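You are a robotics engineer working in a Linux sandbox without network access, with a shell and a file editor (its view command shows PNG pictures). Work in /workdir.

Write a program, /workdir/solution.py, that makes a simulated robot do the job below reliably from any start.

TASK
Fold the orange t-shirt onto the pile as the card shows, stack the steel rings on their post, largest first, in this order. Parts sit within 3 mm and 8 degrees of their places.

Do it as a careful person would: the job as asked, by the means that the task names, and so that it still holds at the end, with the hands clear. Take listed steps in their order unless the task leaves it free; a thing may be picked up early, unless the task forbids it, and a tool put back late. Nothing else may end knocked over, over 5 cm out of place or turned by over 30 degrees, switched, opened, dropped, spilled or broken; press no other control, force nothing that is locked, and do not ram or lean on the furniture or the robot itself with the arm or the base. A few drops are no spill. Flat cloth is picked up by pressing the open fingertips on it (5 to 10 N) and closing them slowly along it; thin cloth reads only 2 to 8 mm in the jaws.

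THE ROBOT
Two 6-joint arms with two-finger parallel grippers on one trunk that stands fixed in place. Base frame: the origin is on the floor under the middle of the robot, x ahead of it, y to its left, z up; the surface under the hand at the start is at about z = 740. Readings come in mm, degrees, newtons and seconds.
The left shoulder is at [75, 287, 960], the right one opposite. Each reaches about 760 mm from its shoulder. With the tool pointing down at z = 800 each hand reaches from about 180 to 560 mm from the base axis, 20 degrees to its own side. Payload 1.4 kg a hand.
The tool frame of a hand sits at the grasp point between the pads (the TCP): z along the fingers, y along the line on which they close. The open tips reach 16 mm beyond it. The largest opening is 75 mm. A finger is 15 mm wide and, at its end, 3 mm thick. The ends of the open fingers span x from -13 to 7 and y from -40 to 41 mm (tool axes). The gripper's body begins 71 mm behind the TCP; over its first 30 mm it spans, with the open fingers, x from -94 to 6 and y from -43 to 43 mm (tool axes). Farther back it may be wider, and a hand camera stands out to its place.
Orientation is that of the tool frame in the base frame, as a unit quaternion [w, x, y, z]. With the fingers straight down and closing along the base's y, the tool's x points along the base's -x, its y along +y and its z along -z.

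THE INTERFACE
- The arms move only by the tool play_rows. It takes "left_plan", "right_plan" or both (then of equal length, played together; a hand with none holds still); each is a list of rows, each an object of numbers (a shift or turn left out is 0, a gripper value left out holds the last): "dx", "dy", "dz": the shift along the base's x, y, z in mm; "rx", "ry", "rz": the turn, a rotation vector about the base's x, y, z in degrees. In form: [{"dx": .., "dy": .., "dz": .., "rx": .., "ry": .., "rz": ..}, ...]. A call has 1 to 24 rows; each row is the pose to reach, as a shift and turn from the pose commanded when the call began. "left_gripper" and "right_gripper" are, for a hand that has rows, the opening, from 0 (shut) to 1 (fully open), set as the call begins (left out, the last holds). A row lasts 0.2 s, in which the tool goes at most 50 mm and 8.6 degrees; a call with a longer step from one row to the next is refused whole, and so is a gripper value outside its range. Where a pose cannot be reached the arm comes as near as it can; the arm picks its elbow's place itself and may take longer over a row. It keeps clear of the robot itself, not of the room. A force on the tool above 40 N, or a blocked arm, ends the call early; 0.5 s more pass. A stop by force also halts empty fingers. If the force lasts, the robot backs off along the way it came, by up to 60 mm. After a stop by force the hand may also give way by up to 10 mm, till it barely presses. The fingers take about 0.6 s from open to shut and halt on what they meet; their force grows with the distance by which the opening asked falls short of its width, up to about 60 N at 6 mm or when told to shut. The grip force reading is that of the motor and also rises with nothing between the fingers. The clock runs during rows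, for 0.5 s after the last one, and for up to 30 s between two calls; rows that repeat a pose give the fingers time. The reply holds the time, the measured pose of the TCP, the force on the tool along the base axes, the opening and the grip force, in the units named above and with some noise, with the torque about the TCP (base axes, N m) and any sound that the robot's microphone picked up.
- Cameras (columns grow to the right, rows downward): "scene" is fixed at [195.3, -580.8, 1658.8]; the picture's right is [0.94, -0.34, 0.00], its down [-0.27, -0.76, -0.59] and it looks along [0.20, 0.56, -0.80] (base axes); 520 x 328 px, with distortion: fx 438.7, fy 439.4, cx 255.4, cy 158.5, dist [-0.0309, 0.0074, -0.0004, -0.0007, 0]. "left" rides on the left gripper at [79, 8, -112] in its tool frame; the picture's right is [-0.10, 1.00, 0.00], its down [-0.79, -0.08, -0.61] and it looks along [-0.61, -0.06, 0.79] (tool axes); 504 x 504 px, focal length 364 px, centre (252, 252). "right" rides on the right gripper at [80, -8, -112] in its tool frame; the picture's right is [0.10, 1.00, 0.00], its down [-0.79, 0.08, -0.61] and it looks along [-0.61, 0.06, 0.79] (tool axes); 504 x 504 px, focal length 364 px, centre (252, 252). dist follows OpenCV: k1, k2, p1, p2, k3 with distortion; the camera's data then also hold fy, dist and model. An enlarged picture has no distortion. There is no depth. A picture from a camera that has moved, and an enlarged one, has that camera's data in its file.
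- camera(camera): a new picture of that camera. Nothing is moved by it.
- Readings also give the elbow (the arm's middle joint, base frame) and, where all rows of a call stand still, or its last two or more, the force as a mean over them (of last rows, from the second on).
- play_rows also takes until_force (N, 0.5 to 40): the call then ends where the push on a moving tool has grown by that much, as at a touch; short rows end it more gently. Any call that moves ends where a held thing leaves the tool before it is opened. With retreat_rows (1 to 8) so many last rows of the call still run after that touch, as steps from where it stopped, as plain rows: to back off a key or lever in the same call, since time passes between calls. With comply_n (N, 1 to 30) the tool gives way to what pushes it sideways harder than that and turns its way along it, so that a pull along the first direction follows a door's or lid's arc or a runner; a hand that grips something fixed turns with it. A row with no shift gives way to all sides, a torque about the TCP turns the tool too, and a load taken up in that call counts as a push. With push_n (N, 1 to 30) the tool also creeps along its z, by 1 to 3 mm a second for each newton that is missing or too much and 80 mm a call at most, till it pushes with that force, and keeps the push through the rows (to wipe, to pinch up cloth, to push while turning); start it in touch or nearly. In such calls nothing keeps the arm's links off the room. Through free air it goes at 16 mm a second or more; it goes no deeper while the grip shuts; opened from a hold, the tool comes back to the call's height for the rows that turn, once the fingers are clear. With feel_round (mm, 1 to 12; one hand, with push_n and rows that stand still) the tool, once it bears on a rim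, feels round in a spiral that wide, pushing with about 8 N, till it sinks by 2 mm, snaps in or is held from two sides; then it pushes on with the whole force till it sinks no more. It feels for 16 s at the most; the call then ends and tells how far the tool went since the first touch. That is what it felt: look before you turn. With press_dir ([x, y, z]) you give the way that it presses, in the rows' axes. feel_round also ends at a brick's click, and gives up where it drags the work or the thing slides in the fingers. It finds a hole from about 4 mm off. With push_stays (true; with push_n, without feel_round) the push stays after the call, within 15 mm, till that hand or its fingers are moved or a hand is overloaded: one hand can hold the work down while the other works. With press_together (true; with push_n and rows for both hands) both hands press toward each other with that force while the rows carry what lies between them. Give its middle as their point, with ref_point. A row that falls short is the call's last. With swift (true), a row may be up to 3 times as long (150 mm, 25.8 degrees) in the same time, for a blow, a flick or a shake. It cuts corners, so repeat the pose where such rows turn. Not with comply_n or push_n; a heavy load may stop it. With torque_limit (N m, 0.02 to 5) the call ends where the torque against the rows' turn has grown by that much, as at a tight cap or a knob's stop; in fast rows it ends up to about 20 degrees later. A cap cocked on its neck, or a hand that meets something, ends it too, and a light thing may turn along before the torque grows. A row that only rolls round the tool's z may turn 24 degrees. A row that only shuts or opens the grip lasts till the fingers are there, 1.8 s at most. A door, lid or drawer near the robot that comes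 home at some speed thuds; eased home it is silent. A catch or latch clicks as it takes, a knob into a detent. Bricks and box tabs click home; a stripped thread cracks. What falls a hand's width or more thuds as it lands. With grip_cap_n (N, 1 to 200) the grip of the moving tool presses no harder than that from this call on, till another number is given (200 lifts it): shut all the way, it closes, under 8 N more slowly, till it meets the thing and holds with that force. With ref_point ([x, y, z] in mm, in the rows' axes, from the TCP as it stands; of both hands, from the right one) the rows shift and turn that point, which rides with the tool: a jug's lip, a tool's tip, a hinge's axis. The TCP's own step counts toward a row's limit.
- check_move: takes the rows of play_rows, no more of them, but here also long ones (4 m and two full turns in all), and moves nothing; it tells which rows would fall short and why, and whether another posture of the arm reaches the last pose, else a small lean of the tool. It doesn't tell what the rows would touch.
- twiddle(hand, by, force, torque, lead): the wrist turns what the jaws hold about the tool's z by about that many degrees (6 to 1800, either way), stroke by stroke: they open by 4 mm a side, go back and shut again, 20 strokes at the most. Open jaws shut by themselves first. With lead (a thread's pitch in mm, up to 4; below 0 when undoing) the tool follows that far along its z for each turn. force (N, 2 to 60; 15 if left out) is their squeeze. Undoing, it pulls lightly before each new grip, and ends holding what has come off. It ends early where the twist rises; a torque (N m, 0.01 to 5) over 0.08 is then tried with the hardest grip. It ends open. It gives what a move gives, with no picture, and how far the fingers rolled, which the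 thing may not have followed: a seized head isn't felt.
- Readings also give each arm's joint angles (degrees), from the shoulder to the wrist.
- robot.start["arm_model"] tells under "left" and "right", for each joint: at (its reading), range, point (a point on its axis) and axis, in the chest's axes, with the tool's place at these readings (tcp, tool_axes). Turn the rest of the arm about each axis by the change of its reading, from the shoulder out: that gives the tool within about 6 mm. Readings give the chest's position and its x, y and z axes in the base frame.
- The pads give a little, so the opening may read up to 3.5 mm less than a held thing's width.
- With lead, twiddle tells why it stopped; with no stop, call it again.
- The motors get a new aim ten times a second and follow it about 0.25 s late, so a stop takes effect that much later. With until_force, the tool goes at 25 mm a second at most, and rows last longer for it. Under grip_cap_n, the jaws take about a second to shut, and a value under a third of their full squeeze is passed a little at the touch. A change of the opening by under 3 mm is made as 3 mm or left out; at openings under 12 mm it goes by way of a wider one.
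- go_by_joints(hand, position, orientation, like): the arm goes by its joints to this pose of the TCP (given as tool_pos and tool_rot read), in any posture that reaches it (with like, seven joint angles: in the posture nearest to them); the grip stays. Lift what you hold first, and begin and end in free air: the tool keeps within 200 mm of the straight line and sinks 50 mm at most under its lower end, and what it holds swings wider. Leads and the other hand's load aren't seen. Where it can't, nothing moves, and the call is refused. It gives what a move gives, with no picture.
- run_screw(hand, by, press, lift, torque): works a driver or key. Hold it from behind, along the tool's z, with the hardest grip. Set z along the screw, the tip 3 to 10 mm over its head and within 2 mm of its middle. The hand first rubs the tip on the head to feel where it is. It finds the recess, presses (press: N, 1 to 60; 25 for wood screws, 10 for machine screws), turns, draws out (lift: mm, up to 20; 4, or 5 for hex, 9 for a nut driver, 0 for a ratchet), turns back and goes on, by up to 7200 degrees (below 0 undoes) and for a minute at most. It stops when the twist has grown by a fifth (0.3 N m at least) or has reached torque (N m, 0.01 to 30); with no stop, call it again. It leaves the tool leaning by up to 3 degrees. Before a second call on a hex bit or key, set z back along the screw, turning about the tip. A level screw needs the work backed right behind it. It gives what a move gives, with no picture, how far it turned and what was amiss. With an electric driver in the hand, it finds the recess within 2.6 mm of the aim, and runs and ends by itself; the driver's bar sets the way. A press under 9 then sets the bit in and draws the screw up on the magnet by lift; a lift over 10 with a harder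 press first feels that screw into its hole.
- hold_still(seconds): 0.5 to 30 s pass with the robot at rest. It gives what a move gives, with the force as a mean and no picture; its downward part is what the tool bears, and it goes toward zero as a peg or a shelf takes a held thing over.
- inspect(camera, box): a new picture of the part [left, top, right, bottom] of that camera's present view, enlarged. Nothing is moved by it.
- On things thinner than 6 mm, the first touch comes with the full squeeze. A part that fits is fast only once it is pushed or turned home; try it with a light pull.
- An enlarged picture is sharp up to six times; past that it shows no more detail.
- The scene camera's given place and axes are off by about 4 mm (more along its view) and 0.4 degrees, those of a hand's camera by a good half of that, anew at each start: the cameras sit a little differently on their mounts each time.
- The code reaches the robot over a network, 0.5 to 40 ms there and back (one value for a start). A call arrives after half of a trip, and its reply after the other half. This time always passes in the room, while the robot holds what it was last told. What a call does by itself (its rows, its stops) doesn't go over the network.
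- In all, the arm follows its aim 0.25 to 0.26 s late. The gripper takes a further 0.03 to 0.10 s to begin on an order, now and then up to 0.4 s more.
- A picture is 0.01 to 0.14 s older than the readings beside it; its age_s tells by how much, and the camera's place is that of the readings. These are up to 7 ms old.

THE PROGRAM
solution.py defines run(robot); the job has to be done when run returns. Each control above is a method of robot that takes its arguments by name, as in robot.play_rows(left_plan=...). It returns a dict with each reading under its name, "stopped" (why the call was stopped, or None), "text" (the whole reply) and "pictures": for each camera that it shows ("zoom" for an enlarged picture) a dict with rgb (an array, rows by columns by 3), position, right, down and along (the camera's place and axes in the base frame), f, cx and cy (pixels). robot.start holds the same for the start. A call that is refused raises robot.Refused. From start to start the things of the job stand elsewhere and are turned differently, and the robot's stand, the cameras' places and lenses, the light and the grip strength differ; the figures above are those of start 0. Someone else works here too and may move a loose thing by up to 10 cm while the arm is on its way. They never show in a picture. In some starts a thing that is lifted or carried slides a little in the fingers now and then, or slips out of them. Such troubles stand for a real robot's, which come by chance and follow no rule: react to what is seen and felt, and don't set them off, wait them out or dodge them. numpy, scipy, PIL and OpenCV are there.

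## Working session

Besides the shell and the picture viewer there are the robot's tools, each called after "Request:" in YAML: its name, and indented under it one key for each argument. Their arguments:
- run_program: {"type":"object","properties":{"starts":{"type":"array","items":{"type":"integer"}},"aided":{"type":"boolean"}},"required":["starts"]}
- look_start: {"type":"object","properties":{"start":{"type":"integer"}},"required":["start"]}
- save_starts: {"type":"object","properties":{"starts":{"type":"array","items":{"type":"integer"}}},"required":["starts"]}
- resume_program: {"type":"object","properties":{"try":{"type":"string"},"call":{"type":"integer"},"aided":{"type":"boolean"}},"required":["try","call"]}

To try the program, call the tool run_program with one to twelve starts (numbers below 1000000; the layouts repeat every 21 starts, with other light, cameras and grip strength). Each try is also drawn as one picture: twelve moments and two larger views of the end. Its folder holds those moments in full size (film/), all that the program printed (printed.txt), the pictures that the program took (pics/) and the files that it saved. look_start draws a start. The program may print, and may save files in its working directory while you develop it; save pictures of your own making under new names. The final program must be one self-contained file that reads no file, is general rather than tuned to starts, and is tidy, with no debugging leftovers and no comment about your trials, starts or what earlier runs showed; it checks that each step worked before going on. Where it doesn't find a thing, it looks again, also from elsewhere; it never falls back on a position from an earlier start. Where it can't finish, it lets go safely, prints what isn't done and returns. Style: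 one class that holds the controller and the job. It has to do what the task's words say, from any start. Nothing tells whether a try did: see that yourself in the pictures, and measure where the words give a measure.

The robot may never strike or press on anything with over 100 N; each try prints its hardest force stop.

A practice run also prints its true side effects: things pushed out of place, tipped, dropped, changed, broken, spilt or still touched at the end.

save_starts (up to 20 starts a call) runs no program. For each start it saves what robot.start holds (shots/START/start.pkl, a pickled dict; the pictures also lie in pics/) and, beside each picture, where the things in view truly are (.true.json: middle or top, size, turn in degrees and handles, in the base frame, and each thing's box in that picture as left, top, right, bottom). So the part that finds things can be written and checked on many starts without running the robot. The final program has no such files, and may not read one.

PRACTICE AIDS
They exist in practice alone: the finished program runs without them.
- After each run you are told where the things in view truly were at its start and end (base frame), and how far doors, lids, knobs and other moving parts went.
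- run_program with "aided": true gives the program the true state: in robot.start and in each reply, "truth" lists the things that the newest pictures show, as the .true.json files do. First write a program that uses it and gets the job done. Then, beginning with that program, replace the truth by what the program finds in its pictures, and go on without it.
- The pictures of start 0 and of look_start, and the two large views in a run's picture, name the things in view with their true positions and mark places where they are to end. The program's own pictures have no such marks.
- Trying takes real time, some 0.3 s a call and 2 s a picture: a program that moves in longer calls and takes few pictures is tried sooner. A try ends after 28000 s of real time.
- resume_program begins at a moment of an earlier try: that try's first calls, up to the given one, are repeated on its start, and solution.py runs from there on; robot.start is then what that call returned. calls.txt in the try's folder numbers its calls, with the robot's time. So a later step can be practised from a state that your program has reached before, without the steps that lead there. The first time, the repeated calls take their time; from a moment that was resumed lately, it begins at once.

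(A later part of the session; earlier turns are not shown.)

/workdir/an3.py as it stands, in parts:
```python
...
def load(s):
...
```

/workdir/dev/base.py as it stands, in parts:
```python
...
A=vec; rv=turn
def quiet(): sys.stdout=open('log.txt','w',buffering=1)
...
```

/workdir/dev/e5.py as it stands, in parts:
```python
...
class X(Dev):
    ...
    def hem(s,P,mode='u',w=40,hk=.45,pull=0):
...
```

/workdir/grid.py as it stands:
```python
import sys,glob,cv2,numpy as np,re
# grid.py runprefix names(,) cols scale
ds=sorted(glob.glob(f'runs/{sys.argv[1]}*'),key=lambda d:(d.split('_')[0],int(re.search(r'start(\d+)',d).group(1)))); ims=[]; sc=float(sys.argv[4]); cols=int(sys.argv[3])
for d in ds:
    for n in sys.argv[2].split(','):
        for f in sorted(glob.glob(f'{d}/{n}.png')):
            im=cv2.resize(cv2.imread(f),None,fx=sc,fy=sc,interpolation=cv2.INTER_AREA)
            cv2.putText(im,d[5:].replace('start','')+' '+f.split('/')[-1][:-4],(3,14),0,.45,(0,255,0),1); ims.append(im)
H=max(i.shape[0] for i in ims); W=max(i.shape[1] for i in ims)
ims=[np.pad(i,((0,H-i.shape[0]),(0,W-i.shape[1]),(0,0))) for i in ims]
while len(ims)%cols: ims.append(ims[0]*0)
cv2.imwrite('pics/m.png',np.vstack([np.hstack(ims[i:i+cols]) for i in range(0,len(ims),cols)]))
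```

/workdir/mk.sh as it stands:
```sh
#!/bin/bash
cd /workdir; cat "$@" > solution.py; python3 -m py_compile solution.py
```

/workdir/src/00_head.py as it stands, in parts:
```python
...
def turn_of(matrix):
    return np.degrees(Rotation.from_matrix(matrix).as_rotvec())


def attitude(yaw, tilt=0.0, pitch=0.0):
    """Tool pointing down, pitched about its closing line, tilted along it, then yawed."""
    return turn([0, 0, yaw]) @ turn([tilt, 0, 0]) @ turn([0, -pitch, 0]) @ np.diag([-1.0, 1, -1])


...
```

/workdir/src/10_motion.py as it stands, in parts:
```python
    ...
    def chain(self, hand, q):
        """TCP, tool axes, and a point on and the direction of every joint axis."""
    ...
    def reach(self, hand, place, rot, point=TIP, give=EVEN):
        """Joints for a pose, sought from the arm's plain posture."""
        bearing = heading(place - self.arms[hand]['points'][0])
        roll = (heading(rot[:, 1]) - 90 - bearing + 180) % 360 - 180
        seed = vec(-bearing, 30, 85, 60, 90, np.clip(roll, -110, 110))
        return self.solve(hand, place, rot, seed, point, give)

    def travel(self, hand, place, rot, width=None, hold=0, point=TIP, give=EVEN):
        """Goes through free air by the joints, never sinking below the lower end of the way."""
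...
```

View /workdir/pics/m.png

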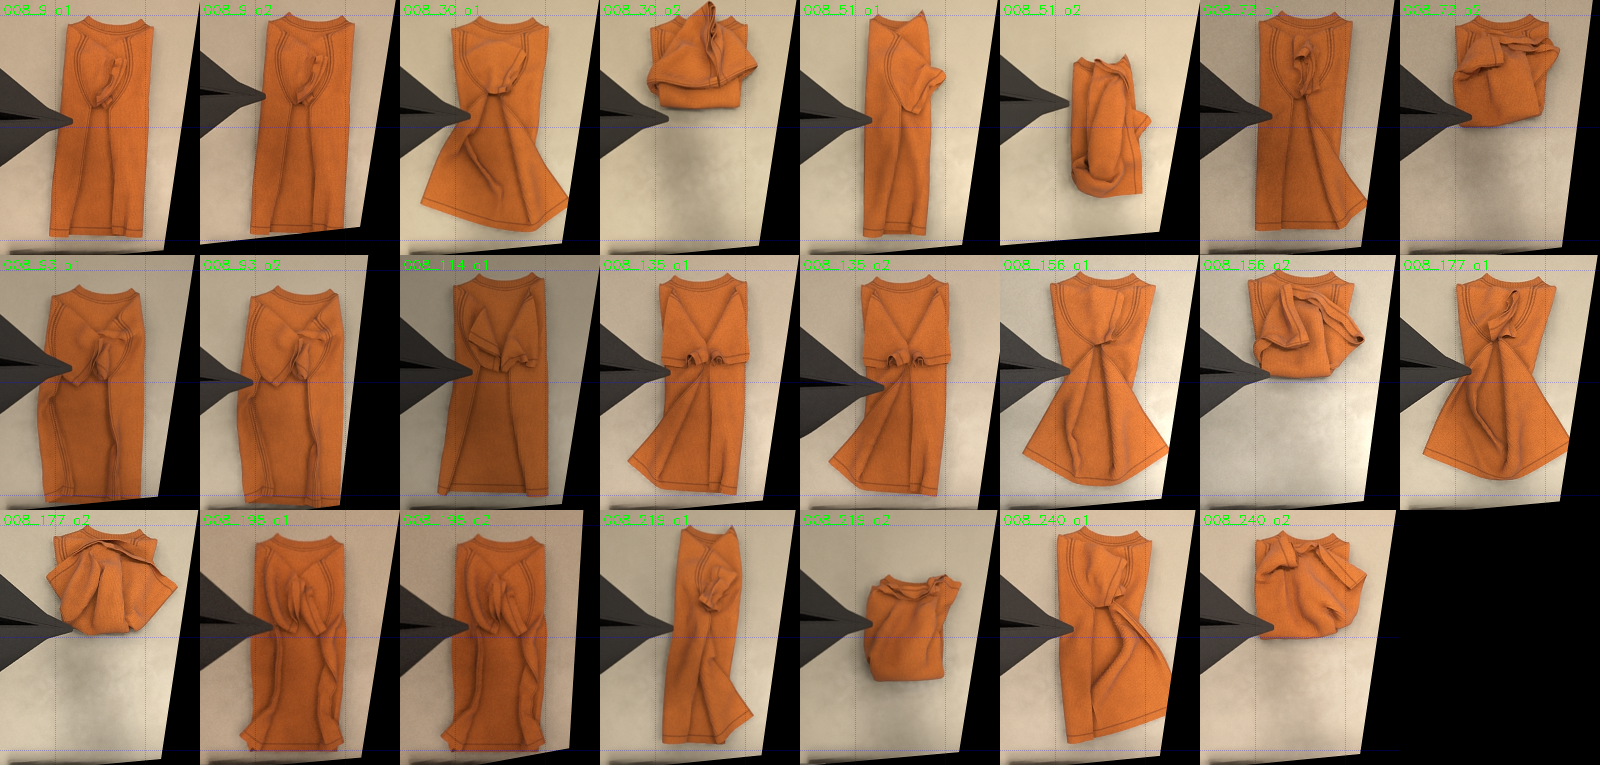

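```bash
cd /workdir && cut -c1-200 runs/008_start9/log.txt | tail -n +3; for s in 93 135 198 72 114; do echo == $s; sed -n '/CHECK sides/,/CHECK hem/p' runs/008_start$s/log.txt | cut -c1-190; done; sed -n 28,42p runs/008_start9/calls.txt | cut -c1-300
```

```text
calib [ 1.6 -0.6  9.5 -2.3 -0.   0.3] 0.3
o0 [(0, -166, 2), (0, 166, 2), (346, 252, 3), (346, -252, 3), (434, 0, 2)] top 8.0 {'lies_open': 1.0}
[8] hover t=15.1 rt=45 tip=[484.   36.7 744.7] err=[-3.9  2.5 -8.3] [ 0.7  0.7 -0.7] z=[0.03, -0.01, -1.0] dk=[-0.1  0.1 -0.1] F=[-2.6, 1.2, 1.6] o=40.0
[9] press t=16.4 rt=76 tip=[487.7  33.6 743.1] err=[-0.1 -0.5 11.1] [-0.1 -0.1  0.6] z=[0.04, -0.02, -1.0] dk=[-0.1 -0.1  0.1] F=[-2.4, 1.1, 8.0] o=40.0
[10] shut t=17.7 rt=110 tip=[492.4  43.  742.5] err=[-5.1 -8.6 10.5] [-1.5  0.7 -0.5] z=[0.02, -0.05, -1.0] dk=[-0.3 -0.2 -0.1] F=[-3.3, 0.1, 7.7] o=3.7
[11] laid t=20.9 rt=196 tip=[495.  254.2 749.5] err=[-2.8  2.6 -5.5] [ 1.1  0.5 -0.1] z=[-0.01, -0.56, -0.83] dk=[ 0.5 -0.1  0.4] F=[-4.4, -0.7, 1.9] o=3.7
[16] hover t=27.1 rt=280 tip=[486.  453.9 749. ] err=[-2.3 -0.2 -4. ] [0.2 0.4 0.1] z=[-0.01, 0.0, -1.0] dk=[-0.2 -0.  -0.2] F=[-1.3, -0.3, 1.9] o=39.6
[17] press t=28.6 rt=313 tip=[489.1 454.3 739.8] err=[0.8 0.2 7.8] [-0.  -0.5  0.1] z=[0.01, -0.0, -1.0] dk=[-0.1  0.  -0.2] F=[0.9, 1.8, 6.3] o=39.6
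[18] shut t=29.9 rt=352 tip=[496.7 439.7 740.6] err=[-1.3  3.1  8.6] [0.2 0.3 0.8] z=[-0.0, 0.0, -1.0] dk=[ 0.1 -0.5 -0. ] F=[-4.3, -0.3, 3.9] o=3.3
[19] laid t=33.1 rt=453 tip=[498.6 234.5 755.5] err=[ 0.8 -2.2  0.5] [-0.4 -0.6  0.1] z=[0.01, 0.57, -0.82] dk=[ 0.   0.2 -0.2] F=[-5.0, 2.1, 2.8] o=3.3
o1 [(12, -36, 7), (8, 66, 8), (350, -41, 29), (365, 7, 13), (430, -29, 2)] top 45.0 {'lies_open': 0.52}
CHECK sides 25
hem 10.0 7.5 -15.5 [430.5 -29. ]
[28] hover t=56.4 rt=641 tip=[210.5 255.  783.1] err=[-4.   3.1 28.1] [ 0.6  1.  -0.5] z=[-0.02, 0.01, -1.0] dk=[-0.   0.  -0.2] F=[1.3, -0.1, 1.0] o=40.0
[29] press t=57.9 rt=643 tip=[212.  253.4 762.4] err=[-2.5  1.4 28.4] [0.3 0.6 0.6] z=[-0.01, 0.01, -1.0] dk=[0.2 0.1 0.2] F=[-0.1, 1.4, 0.5] o=40.0
[30] shut t=59.2 rt=645 tip=[235.6 252.5 762.5] err=[ 1.1  0.5 28.5] [ 0.4  0.4 -0.5] z=[-0.01, 0.01, -1.0] dk=[-0.   0.1 -0. ] F=[-1.3, -0.3, 1.0] o=0.0
[33] laid t=64.8 rt=653 tip=[555.5 224.1 796.5] err=[-11.2  -5.5  32.9] [-1.5 -1.4  0.4] z=[-0.05, 0.21, -0.98] dk=[ 0.3  0.4 -0.1] F=[0.7, 0.3, 1.0] o=0.0
o2 [(12, -36, 7), (8, 66, 8), (350, -41, 29), (365, 7, 13), (430, -29, 2)] top 45.0 {'lies_open': 0.52}
CHECK hem 41
box [228.2  -6.2] [425.4 182.9] -3.4
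[43] onpacket t=82.6 rt=679 tip=[388.7 240.7 771.1] err=[-20.    2.7  26.1] [-0.   0.4 -0.5] z=[-0.01, -0.0, -1.0] dk=[ 0.2 -0.2  0.3] F=[-0.1, -0.8, 2.3] o=75.1
[44] slid t=84.7 rt=684 tip=[280.9 238.9 775.6] err=[-17.9   1.   30.6] [ 0.2 -0.1  0.6] z=[0.0, 0.0, -1.0] dk=[ 0.3  0.3 -0.2] F=[1.5, -0.5, -1.2] o=75.1
o3 [(12, -36, 7), (8, 66, 8), (350, -41, 29), (365, 7, 13), (430, -29, 2)] top 45.0 {'lies_open': 0.52}
box [220.8  -7. ] [423.2 182.5] -3.5
[51] hover t=97.4 rt=703 tip=[376.3 165.1 790.1] err=[-20.3   1.5  25.6] [ 0.   0.6 -0.8] z=[0.02, 0.34, -0.94] dk=[ 0.   0.3 -0.2] F=[-1.0, -0.6, 1.3] o=50.0
[52] press t=98.9 rt=706 tip=[377.4 164.9 769.1] err=[-19.3   1.3  26.5] [-0.2 -0.  -0.8] z=[0.03, 0.34, -0.94] dk=[-0.  -0.3 -0.2] F=[-0.5, -0.2, 0.6] o=50.0
[54] shut t=100.5 rt=714 tip=[378.6 177.8 761.1] err=[-19.    0.2  27.1] [-0.2  0.2 -0.3] z=[0.02, 0.34, -0.94] dk=[ 0.1  0.1 -0.1] F=[-0.3, -1.1, 0.7] o=0.0
pitch -0.003399379078245687
[56] up t=103.7 rt=724 tip=[384.5 254.9 998. ] err=[-18.1  -2.6  14.1] [ 2.8  0.4 -0.4] z=[-0.01, -0.29, -0.96] dk=[-0.3  0.1 -0. ] F=[-3.3, -0.2, -2.5] o=0.0
[59] over t=111.1 rt=735 tip=[ 274.  -246.7  980.4] err=[-20.7  -3.8  12.4] [ 2.6  0.9 -0.1] z=[0.04, -0.6, -0.8] dk=[-0.4 -0.2 -0.4] F=[-2.6, 5.0, -2.1] o=0.0
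[61] laid t=114.3 rt=740 tip=[ 261.2 -114.9  801.5] err=[-22.6   2.6   5.4] [ 4.6  1.2 -0.1] z=[0.05, -0.71, -0.7] dk=[-0.3 -0.5  0. ] F=[-0.1, 0.2, 0.3] o=0.0
end {'name': 'orange t-shirt', 'centre': [415.0, 236.0, 748.0], 'corners': [[186.0, 160.0, 752.0], [603.0, 137.0, 749.0], [609.0, 306.0, 745.0], [190.0, 342.0, 749.0]], 'top_z': 785.0, 'own_corners': 
== 93
CHECK sides 42
hem -15.0 16.5 9.0 [404. -11.]
[45] hover t=78.0 rt=762 tip=[189.8 265.5 839.9] err=[-0.2  5.5 84.9] [ 1.3  4.  26. ] z=[-0.07, 0.01, -1.0] dk=[ 0.1 -0.   0.1] F=[0.8, -0.1, 0.4] o=40.0
[46] press t=78.7 rt=763 tip=[189.7 265.7 839.5] err=[ -0.3   5.6 105.5] [ 1.2  4.  25.9] z=[-0.07, 0.01, -1.0] dk=[-0.2  0.2 -0. ] F=[1.6, -0.5, 0.4] o=40.0
[47] shut t=80.1 rt=764 tip=[208.4 264.5 839.7] err=[ -1.6   4.4 105.7] [ 1.4  4.3 26. ] z=[-0.08, 0.01, -1.0] dk=[-0.4 -0.5 -0. ] F=[-1.1, 0.6, 0.2] o=0.0
[50] laid t=84.7 rt=772 tip=[464.8 255.4 868. ] err=[-80.    2.4 106.1] [ 2.2 -4.4 25.8] z=[-0.06, -0.04, -1.0] dk=[-0.4  0.2  0. ] F=[0.7, -0.4, 2.0] o=0.0
o2 [(-20, -29, 20), (5, 62, 24), (301, -7, 32), (301, 0, 10), (403, -10, 2)] top 47.0 {'lies_open': 0.57}
CHECK hem 58
== 135
CHECK sides 28
hem 8.0 24.0 -7.5 [429.  -1.]
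[31] hover t=67.0 rt=735 tip=[211.5 268.7 793.5] err=[-1.5  1.1 38.5] [ 0.2  0.2 -0.7] z=[-0.0, 0.0, -1.0] dk=[0.1 0.2 0. ] F=[-0.1, -0.2, 1.3] o=40.0
[32] press t=68.0 rt=736 tip=[211.6 268.5 790.2] err=[-1.4  0.9 56.2] [ 0.2  0.2 -0.3] z=[-0.0, 0.0, -1.0] dk=[0.3 0.  0.2] F=[1.5, 0.3, 0.6] o=40.0
[33] shut t=69.3 rt=739 tip=[232.6 266.4 789. ] err=[-0.4 -1.1 55. ] [ 0.3  1.1 -1.6] z=[-0.02, 0.01, -1.0] dk=[0.2 0.1 0.2] F=[-2.0, -0.5, -0.1] o=0.0
neck [429.  -1.]
[36] laid t=74.4 rt=746 tip=[500.7 243.3 874.1] err=[-65.7  -0.3 110.8] [-10.5   2.2  18.3] z=[-0.15, -0.04, -0.99] dk=[-0.   0.6 -0.1] F=[-5.3, 0.2, -0.8] o=0.0
o2 [(10, -29, 7), (67, 147, 5), (267, 74, 25), (272, -92, 27), (428, 0, 2)] top 41.0 {'lies_open': 0.51}
CHECK hem 44
== 198
CHECK sides 42
hem -3.0 15.5 1.5 [416.  -8.]
[44] hover t=76.2 rt=853 tip=[224.9 255.2 823.8] err=[10.9 -3.9 68.8] [-1.3  0.1  5.8] z=[-0.0, -0.02, -1.0] dk=[ 0.  -0.1 -0.1] F=[1.1, -0.3, -0.7] o=60.1
[45] press t=77.0 rt=854 tip=[226.2 255.  823.6] err=[12.3 -4.1 89.6] [-1.4 -0.2  5.7] z=[0.0, -0.02, -1.0] dk=[-0.2 -0.2 -0.1] F=[0.9, 0.5, 0.5] o=60.1
[46] shut t=78.8 rt=856 tip=[225.7 255.1 822.9] err=[11.8 -3.9 88.9] [-1.4 -0.2  5.6] z=[0.0, -0.02, -1.0] dk=[ 0.  -0.3  0.2] F=[3.1, -0.4, 1.1] o=0.0
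[49] laid t=86.3 rt=867 tip=[500.6 246.4 856. ] err=[-59.4  -2.5  91.5] [2.  2.3 3.2] z=[0.07, -0.86, -0.5] dk=[-0.   0.2 -0.5] F=[0.5, -0.2, 0.3] o=0.0
o2 [(15, -86, 16), (29, 116, 19), (323, 1, 32), (322, -12, 11), (415, -7, 2)] top 38.0 {'lies_open': 0.52}
CHECK hem 56
== 72
CHECK sides 25
hem 22.0 -18.5 -8.5 [438.5 -20. ]
[28] hover t=56.5 rt=735 tip=[221.9 227.6 753.2] err=[-4.6  1.7 -1.8] [ 0.3  0.6 -0.7] z=[-0.01, 0.01, -1.0] dk=[ 0.2  0.1 -0.1] F=[0.8, 0.3, 0.3] o=40.0
[29] press t=58.0 rt=755 tip=[225.7 229.  742.6] err=[-0.8  3.1  8.6] [ 1.  -0.1  1.4] z=[0.0, 0.02, -1.0] dk=[-0.4  0.3 -0.2] F=[-4.2, -2.4, 25.8] o=39.8
[30] shut t=59.5 rt=786 tip=[238.2 229.5 742.5] err=[-8.3  3.6  8.5] [ 2.   2.6 -0.1] z=[-0.05, 0.04, -1.0] dk=[-0.4  0.4 -0.1] F=[-4.2, -2.2, 15.4] o=3.8
[33] laid t=65.5 rt=936 tip=[566.  237.1 756.6] err=[-7.6  0.4 -7.4] [0.2 1.6 0.6] z=[-0.06, 0.39, -0.92] dk=[-0.2 -0.2  0. ] F=[1.8, -1.7, 3.2] o=3.9
o2 [(370, -123, 12), (369, -1, 35), (360, -3, 24), (374, -25, 10), (431, -13, 2)] top 59.0 {'lies_open': 0.26}
CHECK hem 40
== 114
CHECK sides 27
hem 6.0 13.5 0.5 [431.5  -9. ]
[29] hover t=46.5 rt=554 tip=[223.9 256.8 761.7] err=[ 1.4 -1.1  6.7] [-0.6  0.2  2.4] z=[-0.0, -0.01, -1.0] dk=[ 0.4  0.1 -0.1] F=[1.1, 0.2, 1.8] o=60.1
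[30] press t=48.1 rt=569 tip=[222.5 257.5 742.1] err=[-0.  -0.5  8.1] [-0.4  0.6  2.3] z=[-0.01, -0.01, -1.0] dk=[0.5 0.3 0. ] F=[0.5, -0.3, 4.3] o=60.1
[31] shut t=54.2 rt=680 tip=[223.4 259.3 741.7] err=[0.9 1.3 7.7] [-0.   0.3  2.4] z=[-0.01, -0.0, -1.0] dk=[-0.3  0.3 -0.1] F=[0.3, 0.6, 5.0] o=3.9
[34] laid t=58.6 rt=758 tip=[530.2 245.5 821.2] err=[-43.3   1.7  56.4] [ 48.7 -70.3 -98.1] z=[-0.04, -0.05, -1.0] dk=[0.1 0.  0.3] F=[1.1, -0.5, 0.3] o=3.5
28 56.4 s play_rows
29 57.9 s play_rows
30 59.2 s play_rows
31 62.2 s play_rows
32 62.2 s camera
33 64.8 s play_rows
34 64.8 s camera
35 65.7 s play_rows
36 67.4 s play_rows
37 72.9 s play_rows
38 74.6 s play_rows
39 75.3 s play_rows
40 76.0 s play_rows
41 76.0 s camera
42 80.7 s play_rows
```

```bash
cd /workdir && python3 grid.py 008_start[79]* 'ph*,pf*' 7 0.45
```

```text
(no output)
```

View /workdir/pics/m.png

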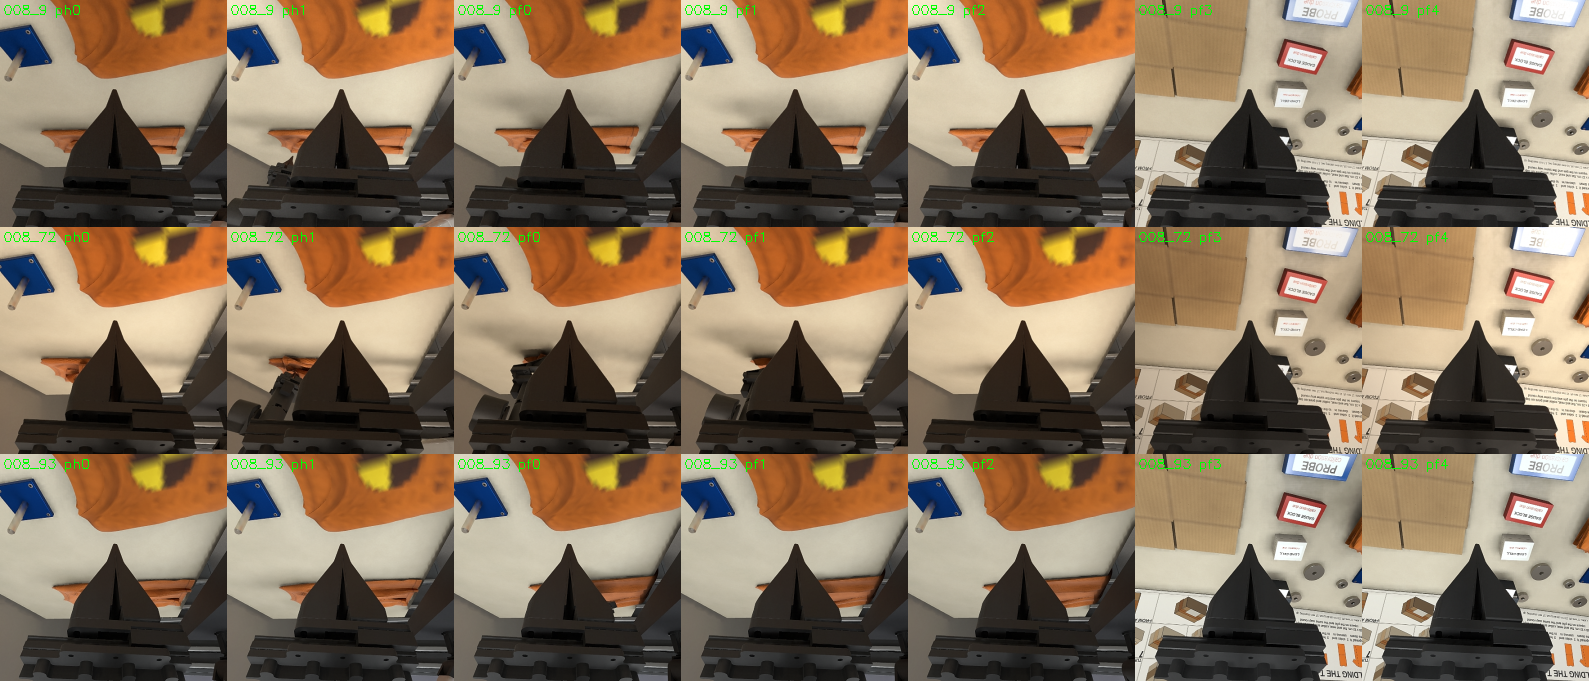

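```bash
cd /workdir && python3 - <<'EOF'
import cv2,numpy as np,glob
rows=[]
for s in (30,72,156,177,240):
    r=[]
    for n in ('o2','o3','o4'):
        im=cv2.imread(f'runs/008_start{s}/{n}.png'); im=cv2.resize(im,None,fx=.6,fy=.6,interpolation=cv2.INTER_AREA); r.append(np.pad(im,((0,310-im.shape[0]),(0,0),(0,0))))
    rows.append(np.hstack(r))
rows.append(rows[0]*0)
cv2.imwrite('pics/m.png',np.vstack([np.hstack(rows[i:i+2]) for i in (0,2,4)]))
EOF
for s in 30 72 156 240 219; do echo == $s; sed -n '/CHECK hem/,$p' runs/008_start$s/log.txt | cut -c1-190 | grep -E "onpacket|slid|press|shut|up |STOP|box"; done; ls runs/008_start72/film
```

```text
== 30
box [364.  -1.] [200. 202.] 0.0
[43] onpacket t=75.8 rt=918 tip=[537.6 242.7 751.5] err=[-7.4 -0.2  6.5] [ 0.1 -0.3  0.3] z=[0.01, 0.0, -1.0] dk=[-0.3  0.3 -0.5] F=[-4.7, -0.1, 4.5] o=74.7
[44] slid t=78.0 rt=971 tip=[447.4 240.6 751.8] err=[12.4 -2.3  6.8] [-0.5 -3.9 -0.2] z=[0.07, -0.01, -1.0] dk=[0.6 0.5 0.3] F=[4.1, -0.2, 3.4] o=74.7
box [265.7  -7.3] [184.6 199.3] -0.8
[52] press t=92.7 rt=1071 tip=[438.9 176.9 748.2] err=[-7.   2.1 14.2] [ 0.8  0.1 -0.2] z=[-0.0, 0.01, -1.0] dk=[ 0.5 -0.1  0.4] F=[0.6, 0.2, 12.6] o=60.1
[54] shut t=94.3 rt=1115 tip=[442.4 186.5 751.6] err=[-3.6 -3.4 17.6] [-0.8 -0.9 -1.6] z=[0.02, -0.01, -1.0] dk=[-0.3  0.5 -0.3] F=[1.4, -0.9, 6.5] o=11.8
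[56] up t=97.6 rt=1179 tip=[441.5 280.2 974. ] err=[ -5.6  10.3 -10. ] [ 2.2  0.1 -0.3] z=[0.07, -0.3, -0.95] dk=[ 0.1 -0.   0. ] F=[0.8, 0.6, 0.6] o=10.8
== 72
box [335.5  -8. ] [213. 198.] 0.0
[42] onpacket t=83.5 rt=1041 tip=[511.3 235.9 751.3] err=[-4.7 -0.2  6.3] [-0.   0.7 -0.3] z=[-0.01, -0.0, -1.0] dk=[0.  0.5 0.1] F=[1.2, -0.8, 5.5] o=75.0
[43] slid t=85.7 rt=1091 tip=[417.5 234.7 752.9] err=[11.6 -1.5  7.9] [-0.3 -2.3  0.5] z=[0.04, -0.0, -1.0] dk=[ 0.1 -0.  -0. ] F=[3.3, -0.2, 3.0] o=75.0
box [244.  -11.5] [216. 197.] 0.0
[50] press t=99.2 rt=1154 tip=[424.6 151.6 749.4] err=[ 0.2 -0.1  6.8] [-0.   0.   0.3] z=[-0.0, 0.34, -0.94] dk=[ 0.  -0.1 -0.3] F=[-1.1, 0.0, 8.8] o=50.2
[52] shut t=101.4 rt=1192 tip=[425.5 168.6 745.7] err=[ 1.1  2.9 11.7] [ 1.2 -0.1 -1.5] z=[0.01, 0.36, -0.93] dk=[-0.2 -0.1 -0.4] F=[3.0, -3.2, 4.5] o=4.3
[54] up t=104.6 rt=1251 tip=[424.  253.6 980.5] err=[-0.5  7.9 -3.5] [ 2.2 -0.1 -0.1] z=[0.02, -0.31, -0.95] dk=[ 0.   0.4 -0.4] F=[0.8, -1.1, -1.6] o=4.3
== 156
box [340.5  -9.1] [206.1 207.6] 4.8
[44] onpacket t=80.1 rt=836 tip=[517.2 236.1 747.9] err=[-4.3  1.3  2.9] [ 0.5  0.9 -0.6] z=[-0.02, 0.01, -1.0] dk=[ 0.4 -0.1 -0.1] F=[-0.9, -0.4, 4.9] o=75.0
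[45] slid t=82.3 rt=897 tip=[418.  234.1 749.6] err=[ 6.5 -0.7  4.6] [-0.1 -1.4  0.3] z=[0.02, -0.0, -1.0] dk=[ 0.1 -0.2  0.2] F=[4.1, -0.8, 2.2] o=75.0
box [239.5 -13.4] [209.9 206.3] 6.0
[53] press t=96.3 rt=995 tip=[423.7 166.1 744.6] err=[-3.7  0.5 10.6] [-0.   0.6  0.7] z=[-0.01, -0.0, -1.0] dk=[ 0.5 -0.3 -0. ] F=[-1.2, 0.3, 8.9] o=60.5
[55] shut t=97.9 rt=1036 tip=[424.7 178.2 745.8] err=[-1.1 -2.3 11.8] [-0.1 -0.2 -0.6] z=[0.0, -0.0, -1.0] dk=[0.4 0.3 0. ] F=[1.4, -1.8, 3.9] o=6.8
[57] up t=101.1 rt=1107 tip=[419.4 266.1 980.8] err=[ 2.   5.9 -3.2] [ 1.9 -0.1  0.1] z=[0.04, -0.31, -0.95] dk=[ 0.1  0.2 -0.7] F=[-2.9, -0.6, -3.1] o=6.8
== 240
box [326. -16.] [204. 210.] 0.0
[44] onpacket t=85.0 rt=883 tip=[504.7 229.8 746.8] err=[-2.3  1.9  1.8] [ 0.5  0.6 -0.6] z=[-0.01, 0.01, -1.0] dk=[ 0.1 -0.1  0.1] F=[0.8, 0.3, 5.0] o=75.1
[45] slid t=87.1 rt=940 tip=[403.5 226.3 749.1] err=[ 6.5 -1.6  4.1] [-0.2 -1.3  0.7] z=[0.02, -0.0, -1.0] dk=[-0.4  0.2 -0. ] F=[3.9, -0.3, 0.1] o=75.1
box [224.5 -16.5] [207. 211.] 0.0
[51] press t=100.5 rt=1022 tip=[403.9 135.3 755.3] err=[-1.8  1.2  9.9] [ 0.3  1.2 -1.4] z=[-0.0, 0.58, -0.82] dk=[0.4 0.2 0.1] F=[-1.3, 1.8, 8.0] o=39.6
[53] shut t=102.1 rt=1056 tip=[405.6 152.1 750.7] err=[-0.   4.4 16.7] [ 1.4  0.2 -1.3] z=[0.01, 0.59, -0.8] dk=[0.3 0.1 0. ] F=[3.3, -3.5, 1.1] o=4.1
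[55] up t=105.3 rt=1118 tip=[408.4 231.7 983.7] err=[ 2.9  3.9 -0.3] [ 1.3 -0.8  0.2] z=[0.02, -0.32, -0.95] dk=[ 0.1 -0.   0.2] F=[-3.6, -0.3, -1.9] o=3.0
== 219
box [243.  -17.2] [209.5 172.3] -4.9
[45] press t=86.3 rt=1017 tip=[414.4 179.3 749.7] err=[-5.5  0.8 15.7] [0.3 0.9 0.5] z=[-0.02, 0.01, -1.0] dk=[ 0.1 -0.1 -0.1] F=[0.5, 1.0, 10.6] o=59.8
[47] shut t=88.1 rt=1068 tip=[417.5 187.9 749.6] err=[-3.7 -5.6 15.6] [-1.3  1.  -0.7] z=[-0.02, -0.02, -1.0] dk=[-0.2  0.3 -0.3] F=[0.2, -2.2, 7.4] o=7.4
[49] up t=91.3 rt=1126 tip=[426.7 278.4 978.2] err=[-1.2  5.2 -5.7] [ 1.5  1.1 -0.2] z=[0.03, -0.31, -0.95] dk=[-0.5  0.1 -0.3] F=[2.5, 0.3, 1.2] o=7.4
00_0s.png
01_8s.png
02_21s.png
03_33s.png
04_45s.png
05_58s.png
06_65s.png
07_82s.png
08_92s.png
09_105s.png
10_121s.png
11_129s.png
```

View /workdir/pics/m.png

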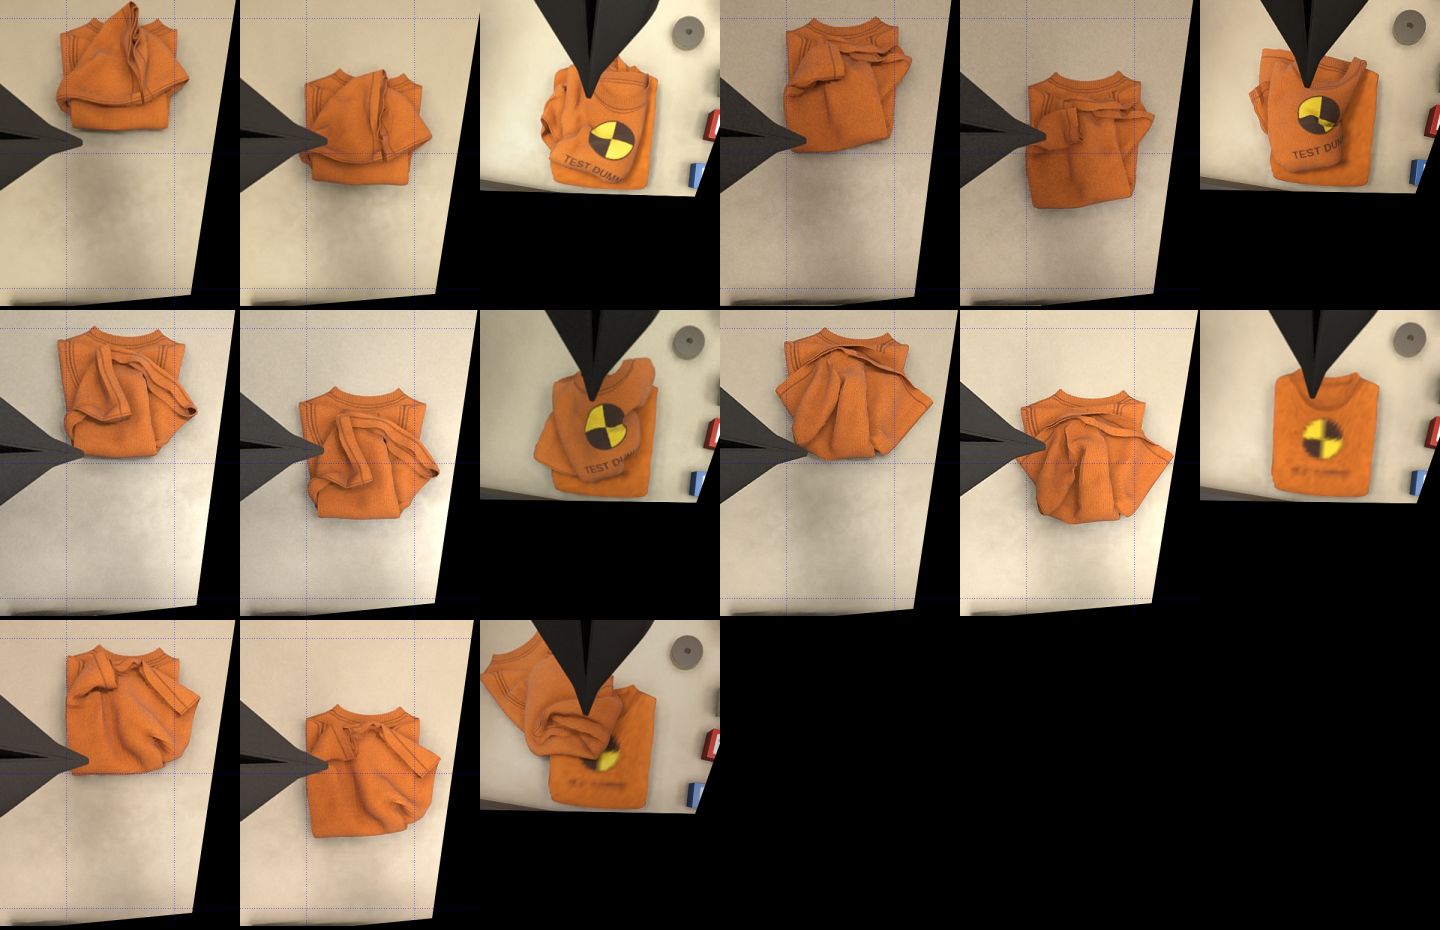

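View /workdir/runs/008_start72/film.png

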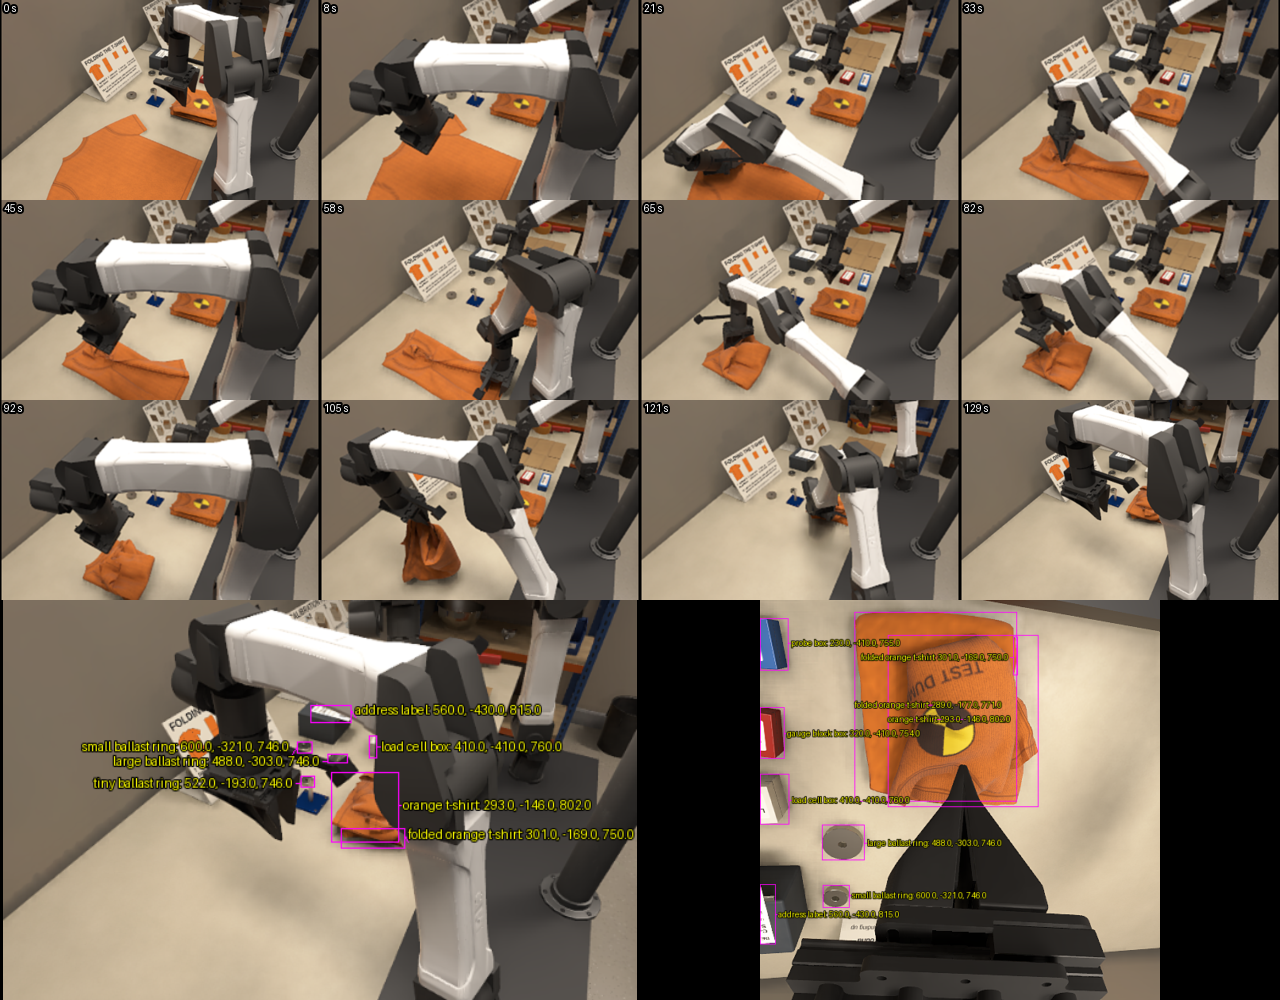

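```bash
cd /workdir && ls runs/008_start9/pics | head -30; python3 - <<'EOF'
import cv2,numpy as np,glob
a=cv2.imread('runs/008_start9/o1.png'); b=cv2.imread('runs/008_start72/o1.png')
f=cv2.imread(sorted(glob.glob('runs/008_start9/film/*'))[5]); print(f.shape)
a=cv2.resize(a[:,70:330],None,fx=1.7,fy=1.7,interpolation=cv2.INTER_CUBIC); b=cv2.resize(b[:,70:330],None,fx=1.7,fy=1.7,interpolation=cv2.INTER_CUBIC)
cv2.imwrite('pics/m.png',np.hstack([a,b]))
EOF
python3 - <<'EOF'
import json,glob,numpy as np
for n in range(20):
    th={}
    for f in glob.glob(f'/workdir/shots/{n}/**/*.true.json',recursive=True):
        for t in json.load(open(f))['things']: th[(t['name'],t['centre'][2])]=t
    sh=[t for t in th.values() if t['name']=='orange t-shirt'][0]; C=np.array(sh['own_corners']); hem=(C[0]+C[1])/2
    pl=sorted([t for t in th.values() if t['name'].startswith('folded')],key=lambda t:-t['centre'][2])
    rs=[(int(t['centre'][0]),int(t['centre'][1])) for t in th.values() if 'ring' in t['name']]
    print(n,'hem',hem[:2].round(),'neck',sh['neck'][:2],'pile',[(t['centre'][:2],t['yaw']+90) for t in pl[:1]],sorted(rs,key=lambda r:-r[1]))
EOF
```

```text
000_left.json
000_left.png
000_right.json
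000_right.png
000_scene.json
000_scene.png
002_right.json
002_right.png
003_scene.json
003_scene.png
007_left.json
007_left.png
015_right.json
015_right.png
025_right.json
025_right.png
032_left.json
032_left.png
041_right.json
041_right.png
044_right.json
044_right.png
052_left.json
052_left.png
063_left.json
063_left.png
068_right.json
068_right.png
070_right.json
070_right.png
(400, 640, 3)
0 hem [184. 294.] neck [618.0, 298.0] pile [([288.0, -175.0], 3.0)] [(569, -41), (538, -168), (605, -239), (487, -257)]
1 hem [180. 276.] neck [613.0, 316.0] pile [([292.0, -92.0], -1.0)] [(479, 4), (606, -109), (480, -180), (597, -243)]
2 hem [186. 268.] neck [617.0, 322.0] pile [] [(403, 33), (565, -47), (490, -164), (533, -235)]
3 hem [191. 280.] neck [624.0, 309.0] pile [([300.0, -141.0], 0.0)] [(558, -43), (537, -164), (483, -242), (642, -273)]
4 hem [216. 162.] neck [648.0, 195.0] pile [([341.0, -236.0], 3.0)] [(640, -117), (604, -238), (530, -280), (541, -379)]
5 hem [226. 308.] neck [661.0, 323.0] pile [([285.0, -98.0], 2.0)] [(602, -74), (480, -180), (553, -212), (671, -268)]
6 hem [217. 316.] neck [651.0, 337.0] pile [([292.0, -121.0], 2.0)] [(566, -89), (605, -170), (485, -200), (558, -278)]
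7 hem [190. 254.] neck [623.0, 285.0] pile [([287.0, -106.0], 2.0)] [(477, 11), (569, -46), (614, -129), (400, -273)]
8 hem [180. 278.] neck [612.0, 316.0] pile [([297.0, -151.0], 0.0)] [(623, 83), (578, -137), (567, -254), (494, -263)]
9 hem [180. 244.] neck [615.0, 244.0] pile [([289.0, -177.0], 5.0)] [(598, -114), (522, -193), (488, -303), (600, -321)]
10 hem [189. 264.] neck [622.0, 293.0] pile [] [(414, 36), (607, -20), (503, -189), (591, -197)]
11 hem [193. 212.] neck [626.0, 241.0] pile [([293.0, -240.0], 2.0)] [(591, -194), (491, -247), (594, -306), (520, -316)]
12 hem [187. 294.] neck [620.0, 326.0] pile [([284.0, -126.0], 0.0)] [(600, -14), (592, -126), (494, -150), (514, -241)]
13 hem [192. 240.] neck [624.0, 282.0] pile [([295.0, -171.0], 1.0)] [(605, -102), (539, -214), (545, -324), (471, -325)]
14 hem [178. 206.] neck [611.0, 234.0] pile [([290.0, -202.0], 1.0)] [(552, -105), (606, -206), (604, -299), (530, -307)]
15 hem [180. 251.] neck [615.0, 262.0] pile [([290.0, -198.0], 3.0)] [(603, -135), (493, -220), (571, -230), (517, -305)]
16 hem [204. 244.] neck [637.0, 271.0] pile [([297.0, -204.0], 1.0)] [(595, -79), (569, -181), (538, -285), (619, -290)]
17 hem [191. 230.] neck [624.0, 258.0] pile [([295.0, -155.0], -4.0)] [(510, -52), (576, -147), (518, -225), (516, -325)]
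18 hem [198. 310.] neck [632.0, 328.0] pile [([295.0, -117.0], -6.0)] [(490, 4), (581, -50), (500, -172), (587, -274)]
19 hem [184. 198.] neck [618.0, 217.0] pile [([305.0, -255.0], 6.0)] [(658, -5), (620, -196), (540, -295), (490, -411)]
```

View /workdir/pics/m.png

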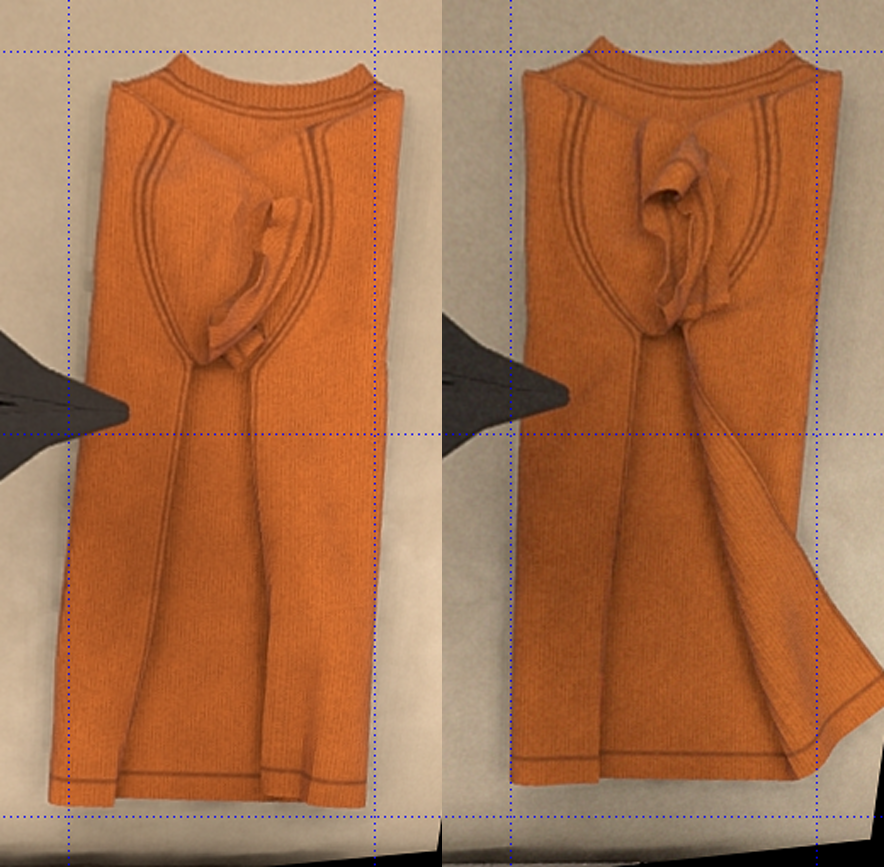

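```bash
cd /workdir && cat > dev/e6.py <<'EOF'
class X(Dev):
    def ask(s,poses,show=False):
        a={}
        for h,(tip,R) in poses.items():
            p0,R0=s.chain(h,s.sent[h])[:2]; q=s.reach(h,tip,R); p,R1=s.chain(h,q)[:2]; rows=[]
            for pp in (p+A(0,0,100),p):
                rows.append(dict(zip(('dx','dy','dz','rx','ry','rz'),map(float,np.r_[pp-p0,turn_of(R1@R0.T)]))))
            a[h+'_plan']=rows
        r=s.robot.check_move(**a)
        if show: print({k:v for k,v in r.items() if k not in('pictures',)})
        return r['text'].replace('\n',' | ')
def run(robot):
    quiet(); b=X(robot)
    b.travel('left',A(300,300,900),attitude(0),0); b.travel('right',A(300,-300,900),attitude(0),0)
    b.ask({'left':(A(200,260,741),attitude(-90))},True)
    for z in (741,795):
      for yaw,tilt,pitch in ((-90,0,0),(-90,-15,0),(-90,-30,0),(-90,0,22),(-90,-20,22),(0,0,0),(0,0,-20)):
        for y in (300,200):
            for x in (170,190,210,230,250):
                print('L',z,yaw,tilt,pitch,x,y,b.ask({'left':(A(x,y,z),attitude(yaw,tilt,pitch))})[:230])
    for c in (A(260,150,741),A(440,150,750),A(200,-150,795)):
        for yaw,pitch in ((90,0),(90,10),(90,20),(90,30),(0,0),(45,0),(45,15)):
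            for d in (60,72,85):
                print('B',c,yaw,pitch,d,b.ask({'left':(c+A(0,d,0),attitude(-yaw,0,pitch)),'right':(c-A(0,d,0),attitude(yaw,0,pitch))})[:330])
EOF
./mk.sh src/00_head.py src/10_motion.py dev/base.py dev/e6.py; grep -h -E "^o[123]" runs/008_start{30,72,156,177,240}/log.txt | sed 's/\[.*\]//'
```

```text
o1  top 42.0 {'lies_open': 0.56}
o2  top 64.0 {'lies_open': 0.23}
o3  top 53.0 {'lies_open': 0.24}
o1  top 55.0 {'lies_open': 0.52}
o2  top 59.0 {'lies_open': 0.26}
o3  top 53.0 {'lies_open': 0.27}
o1  top 39.0 {'lies_open': 0.54}
o2  top 54.0 {'lies_open': 0.27}
o3  top 51.0 {'lies_open': 0.28}
o1  top 50.0 {'lies_open': 0.53}
o2  top 56.0 {'lies_open': 0.29}
o3  top 55.0 {'lies_open': 0.29}
o1  top 40.0 {'lies_open': 0.53}
o2  top 60.0 {'lies_open': 0.27}
o3  top 55.0 {'lies_open': 0.28}
```

Request:
run_program:
  starts: [9]

```text
start 9: the program ran to its end; ended at 7 s after 206 calls; force stops 0; side effects: none; picture: runs/009_start9/film.png
truly, at the start (base frame, mm): orange t-shirt middle [412.0, 244.0, 742.0], its own corners (two of the hem, then the upper outer ends) [[181.0, 78.0, 742.0], [180.0, 411.0, 742.0], [527.0, 497.0, 743.0], [527.0, -8.0, 743.0]], the middle of its top edge [615.0, 244.0, 742.0], 100% lying open; large ballast ring middle [488.0, -303.0, 746.0], turned 11.0 degrees; medium ballast ring middle [598.0, -114.0, 746.0], turned 55.0 degrees; small ballast ring middle [600.0, -321.0, 746.0], turned -139.0 degrees; tiny ballast ring middle [522.0, -193.0, 746.0], turned 9.0 degrees; probe box middle [230.0, -410.0, 755.0], turned -87.0 degrees; gauge block box middle [320.0, -410.0, 754.0], turned -94.0 degrees; brown carton left bottom flap middle [250.0, -610.0, 748.0], turned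 to 0.0 degrees (shut 90.0, open 0.0); brown carton left wall middle [335.0, -610.0, 748.0], turned to 2.0 degrees (shut 90.0, open 0.0); brown carton front bottom flap middle [246.0, -645.0, 742.0], turned to 0.0 degrees (shut 90.0, open 0.0); load cell box middle [410.0, -410.0, 760.0], turned -85.0 degrees; brown carton middle [335.0, -645.0, 742.0], turned -90.0 degrees; brown carton left top flap middle [420.0, -610.0, 748.0], turned to 0.0 degrees (shut 90.0, open 0.0); brown carton front top flap middle [424.0, -645.0, 742.0], turned to 0.0 degrees (shut 90.0, open 0.0); folded orange t-shirt middle [289.0, -177.0, 771.0], turned -85.0 degrees; folded orange t-shirt middle [301.0, -169.0, 750.0], turned -88.0 degrees
truly, at the end (base frame, mm): orange t-shirt middle [412.0, 244.0, 742.0], its own corners (two of the hem, then the upper outer ends) [[181.0, 78.0, 742.0], [180.0, 411.0, 742.0], [527.0, 497.0, 743.0], [527.0, -8.0, 743.0]], the middle of its top edge [615.0, 244.0, 742.0], 100% lying open; large ballast ring middle [488.0, -303.0, 746.0], turned 11.0 degrees; medium ballast ring middle [598.0, -114.0, 746.0], turned 55.0 degrees; small ballast ring middle [600.0, -321.0, 746.0], turned -139.0 degrees; tiny ballast ring middle [522.0, -193.0, 746.0], turned 9.0 degrees; folded orange t-shirt middle [289.0, -177.0, 771.0], turned -85.0 degrees; gauge block box middle [320.0, -410.0, 754.0], turned -94.0 degrees; probe box middle [230.0, -410.0, 755.0], turned -87.0 degrees; folded orange t-shirt middle [301.0, -169.0, 750.0], turned -88.0 degrees; load cell box middle [410.0, -410.0, 760.0], turned -85.0 degrees; address label middle [560.0, -430.0, 815.0], turned -90.0 degrees; label feeder middle [586.0, -430.0, 777.0], turned -90.0 degrees
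truly, parts that move: brown carton left bottom flap turns from 90 (shut) to 0 (open) degrees: 0 at the start, 0 to 0 on the way, 0 at the end; brown carton left wall turns from 90 (shut) to 0 (open) degrees: 2 at the start, 2 to 2 on the way, 2 at the end; brown carton front bottom flap turns from 90 (shut) to 0 (open) degrees: 0 at the start, 0 to 0 on the way, 0 at the end; brown carton left top flap turns from 90 (shut) to 0 (open) degrees: 0 at the start, 0 to 0 on the way, 0 at the end; brown carton front top flap turns from 90 (shut) to 0 (open) degrees: 0 at the start, 0 to 0 on the way, 0 at the end; brown carton back bottom flap turns from 90 (shut) to 0 (open) degrees: 0 at the start, 0 to 0 on the way, 0 at the end
```

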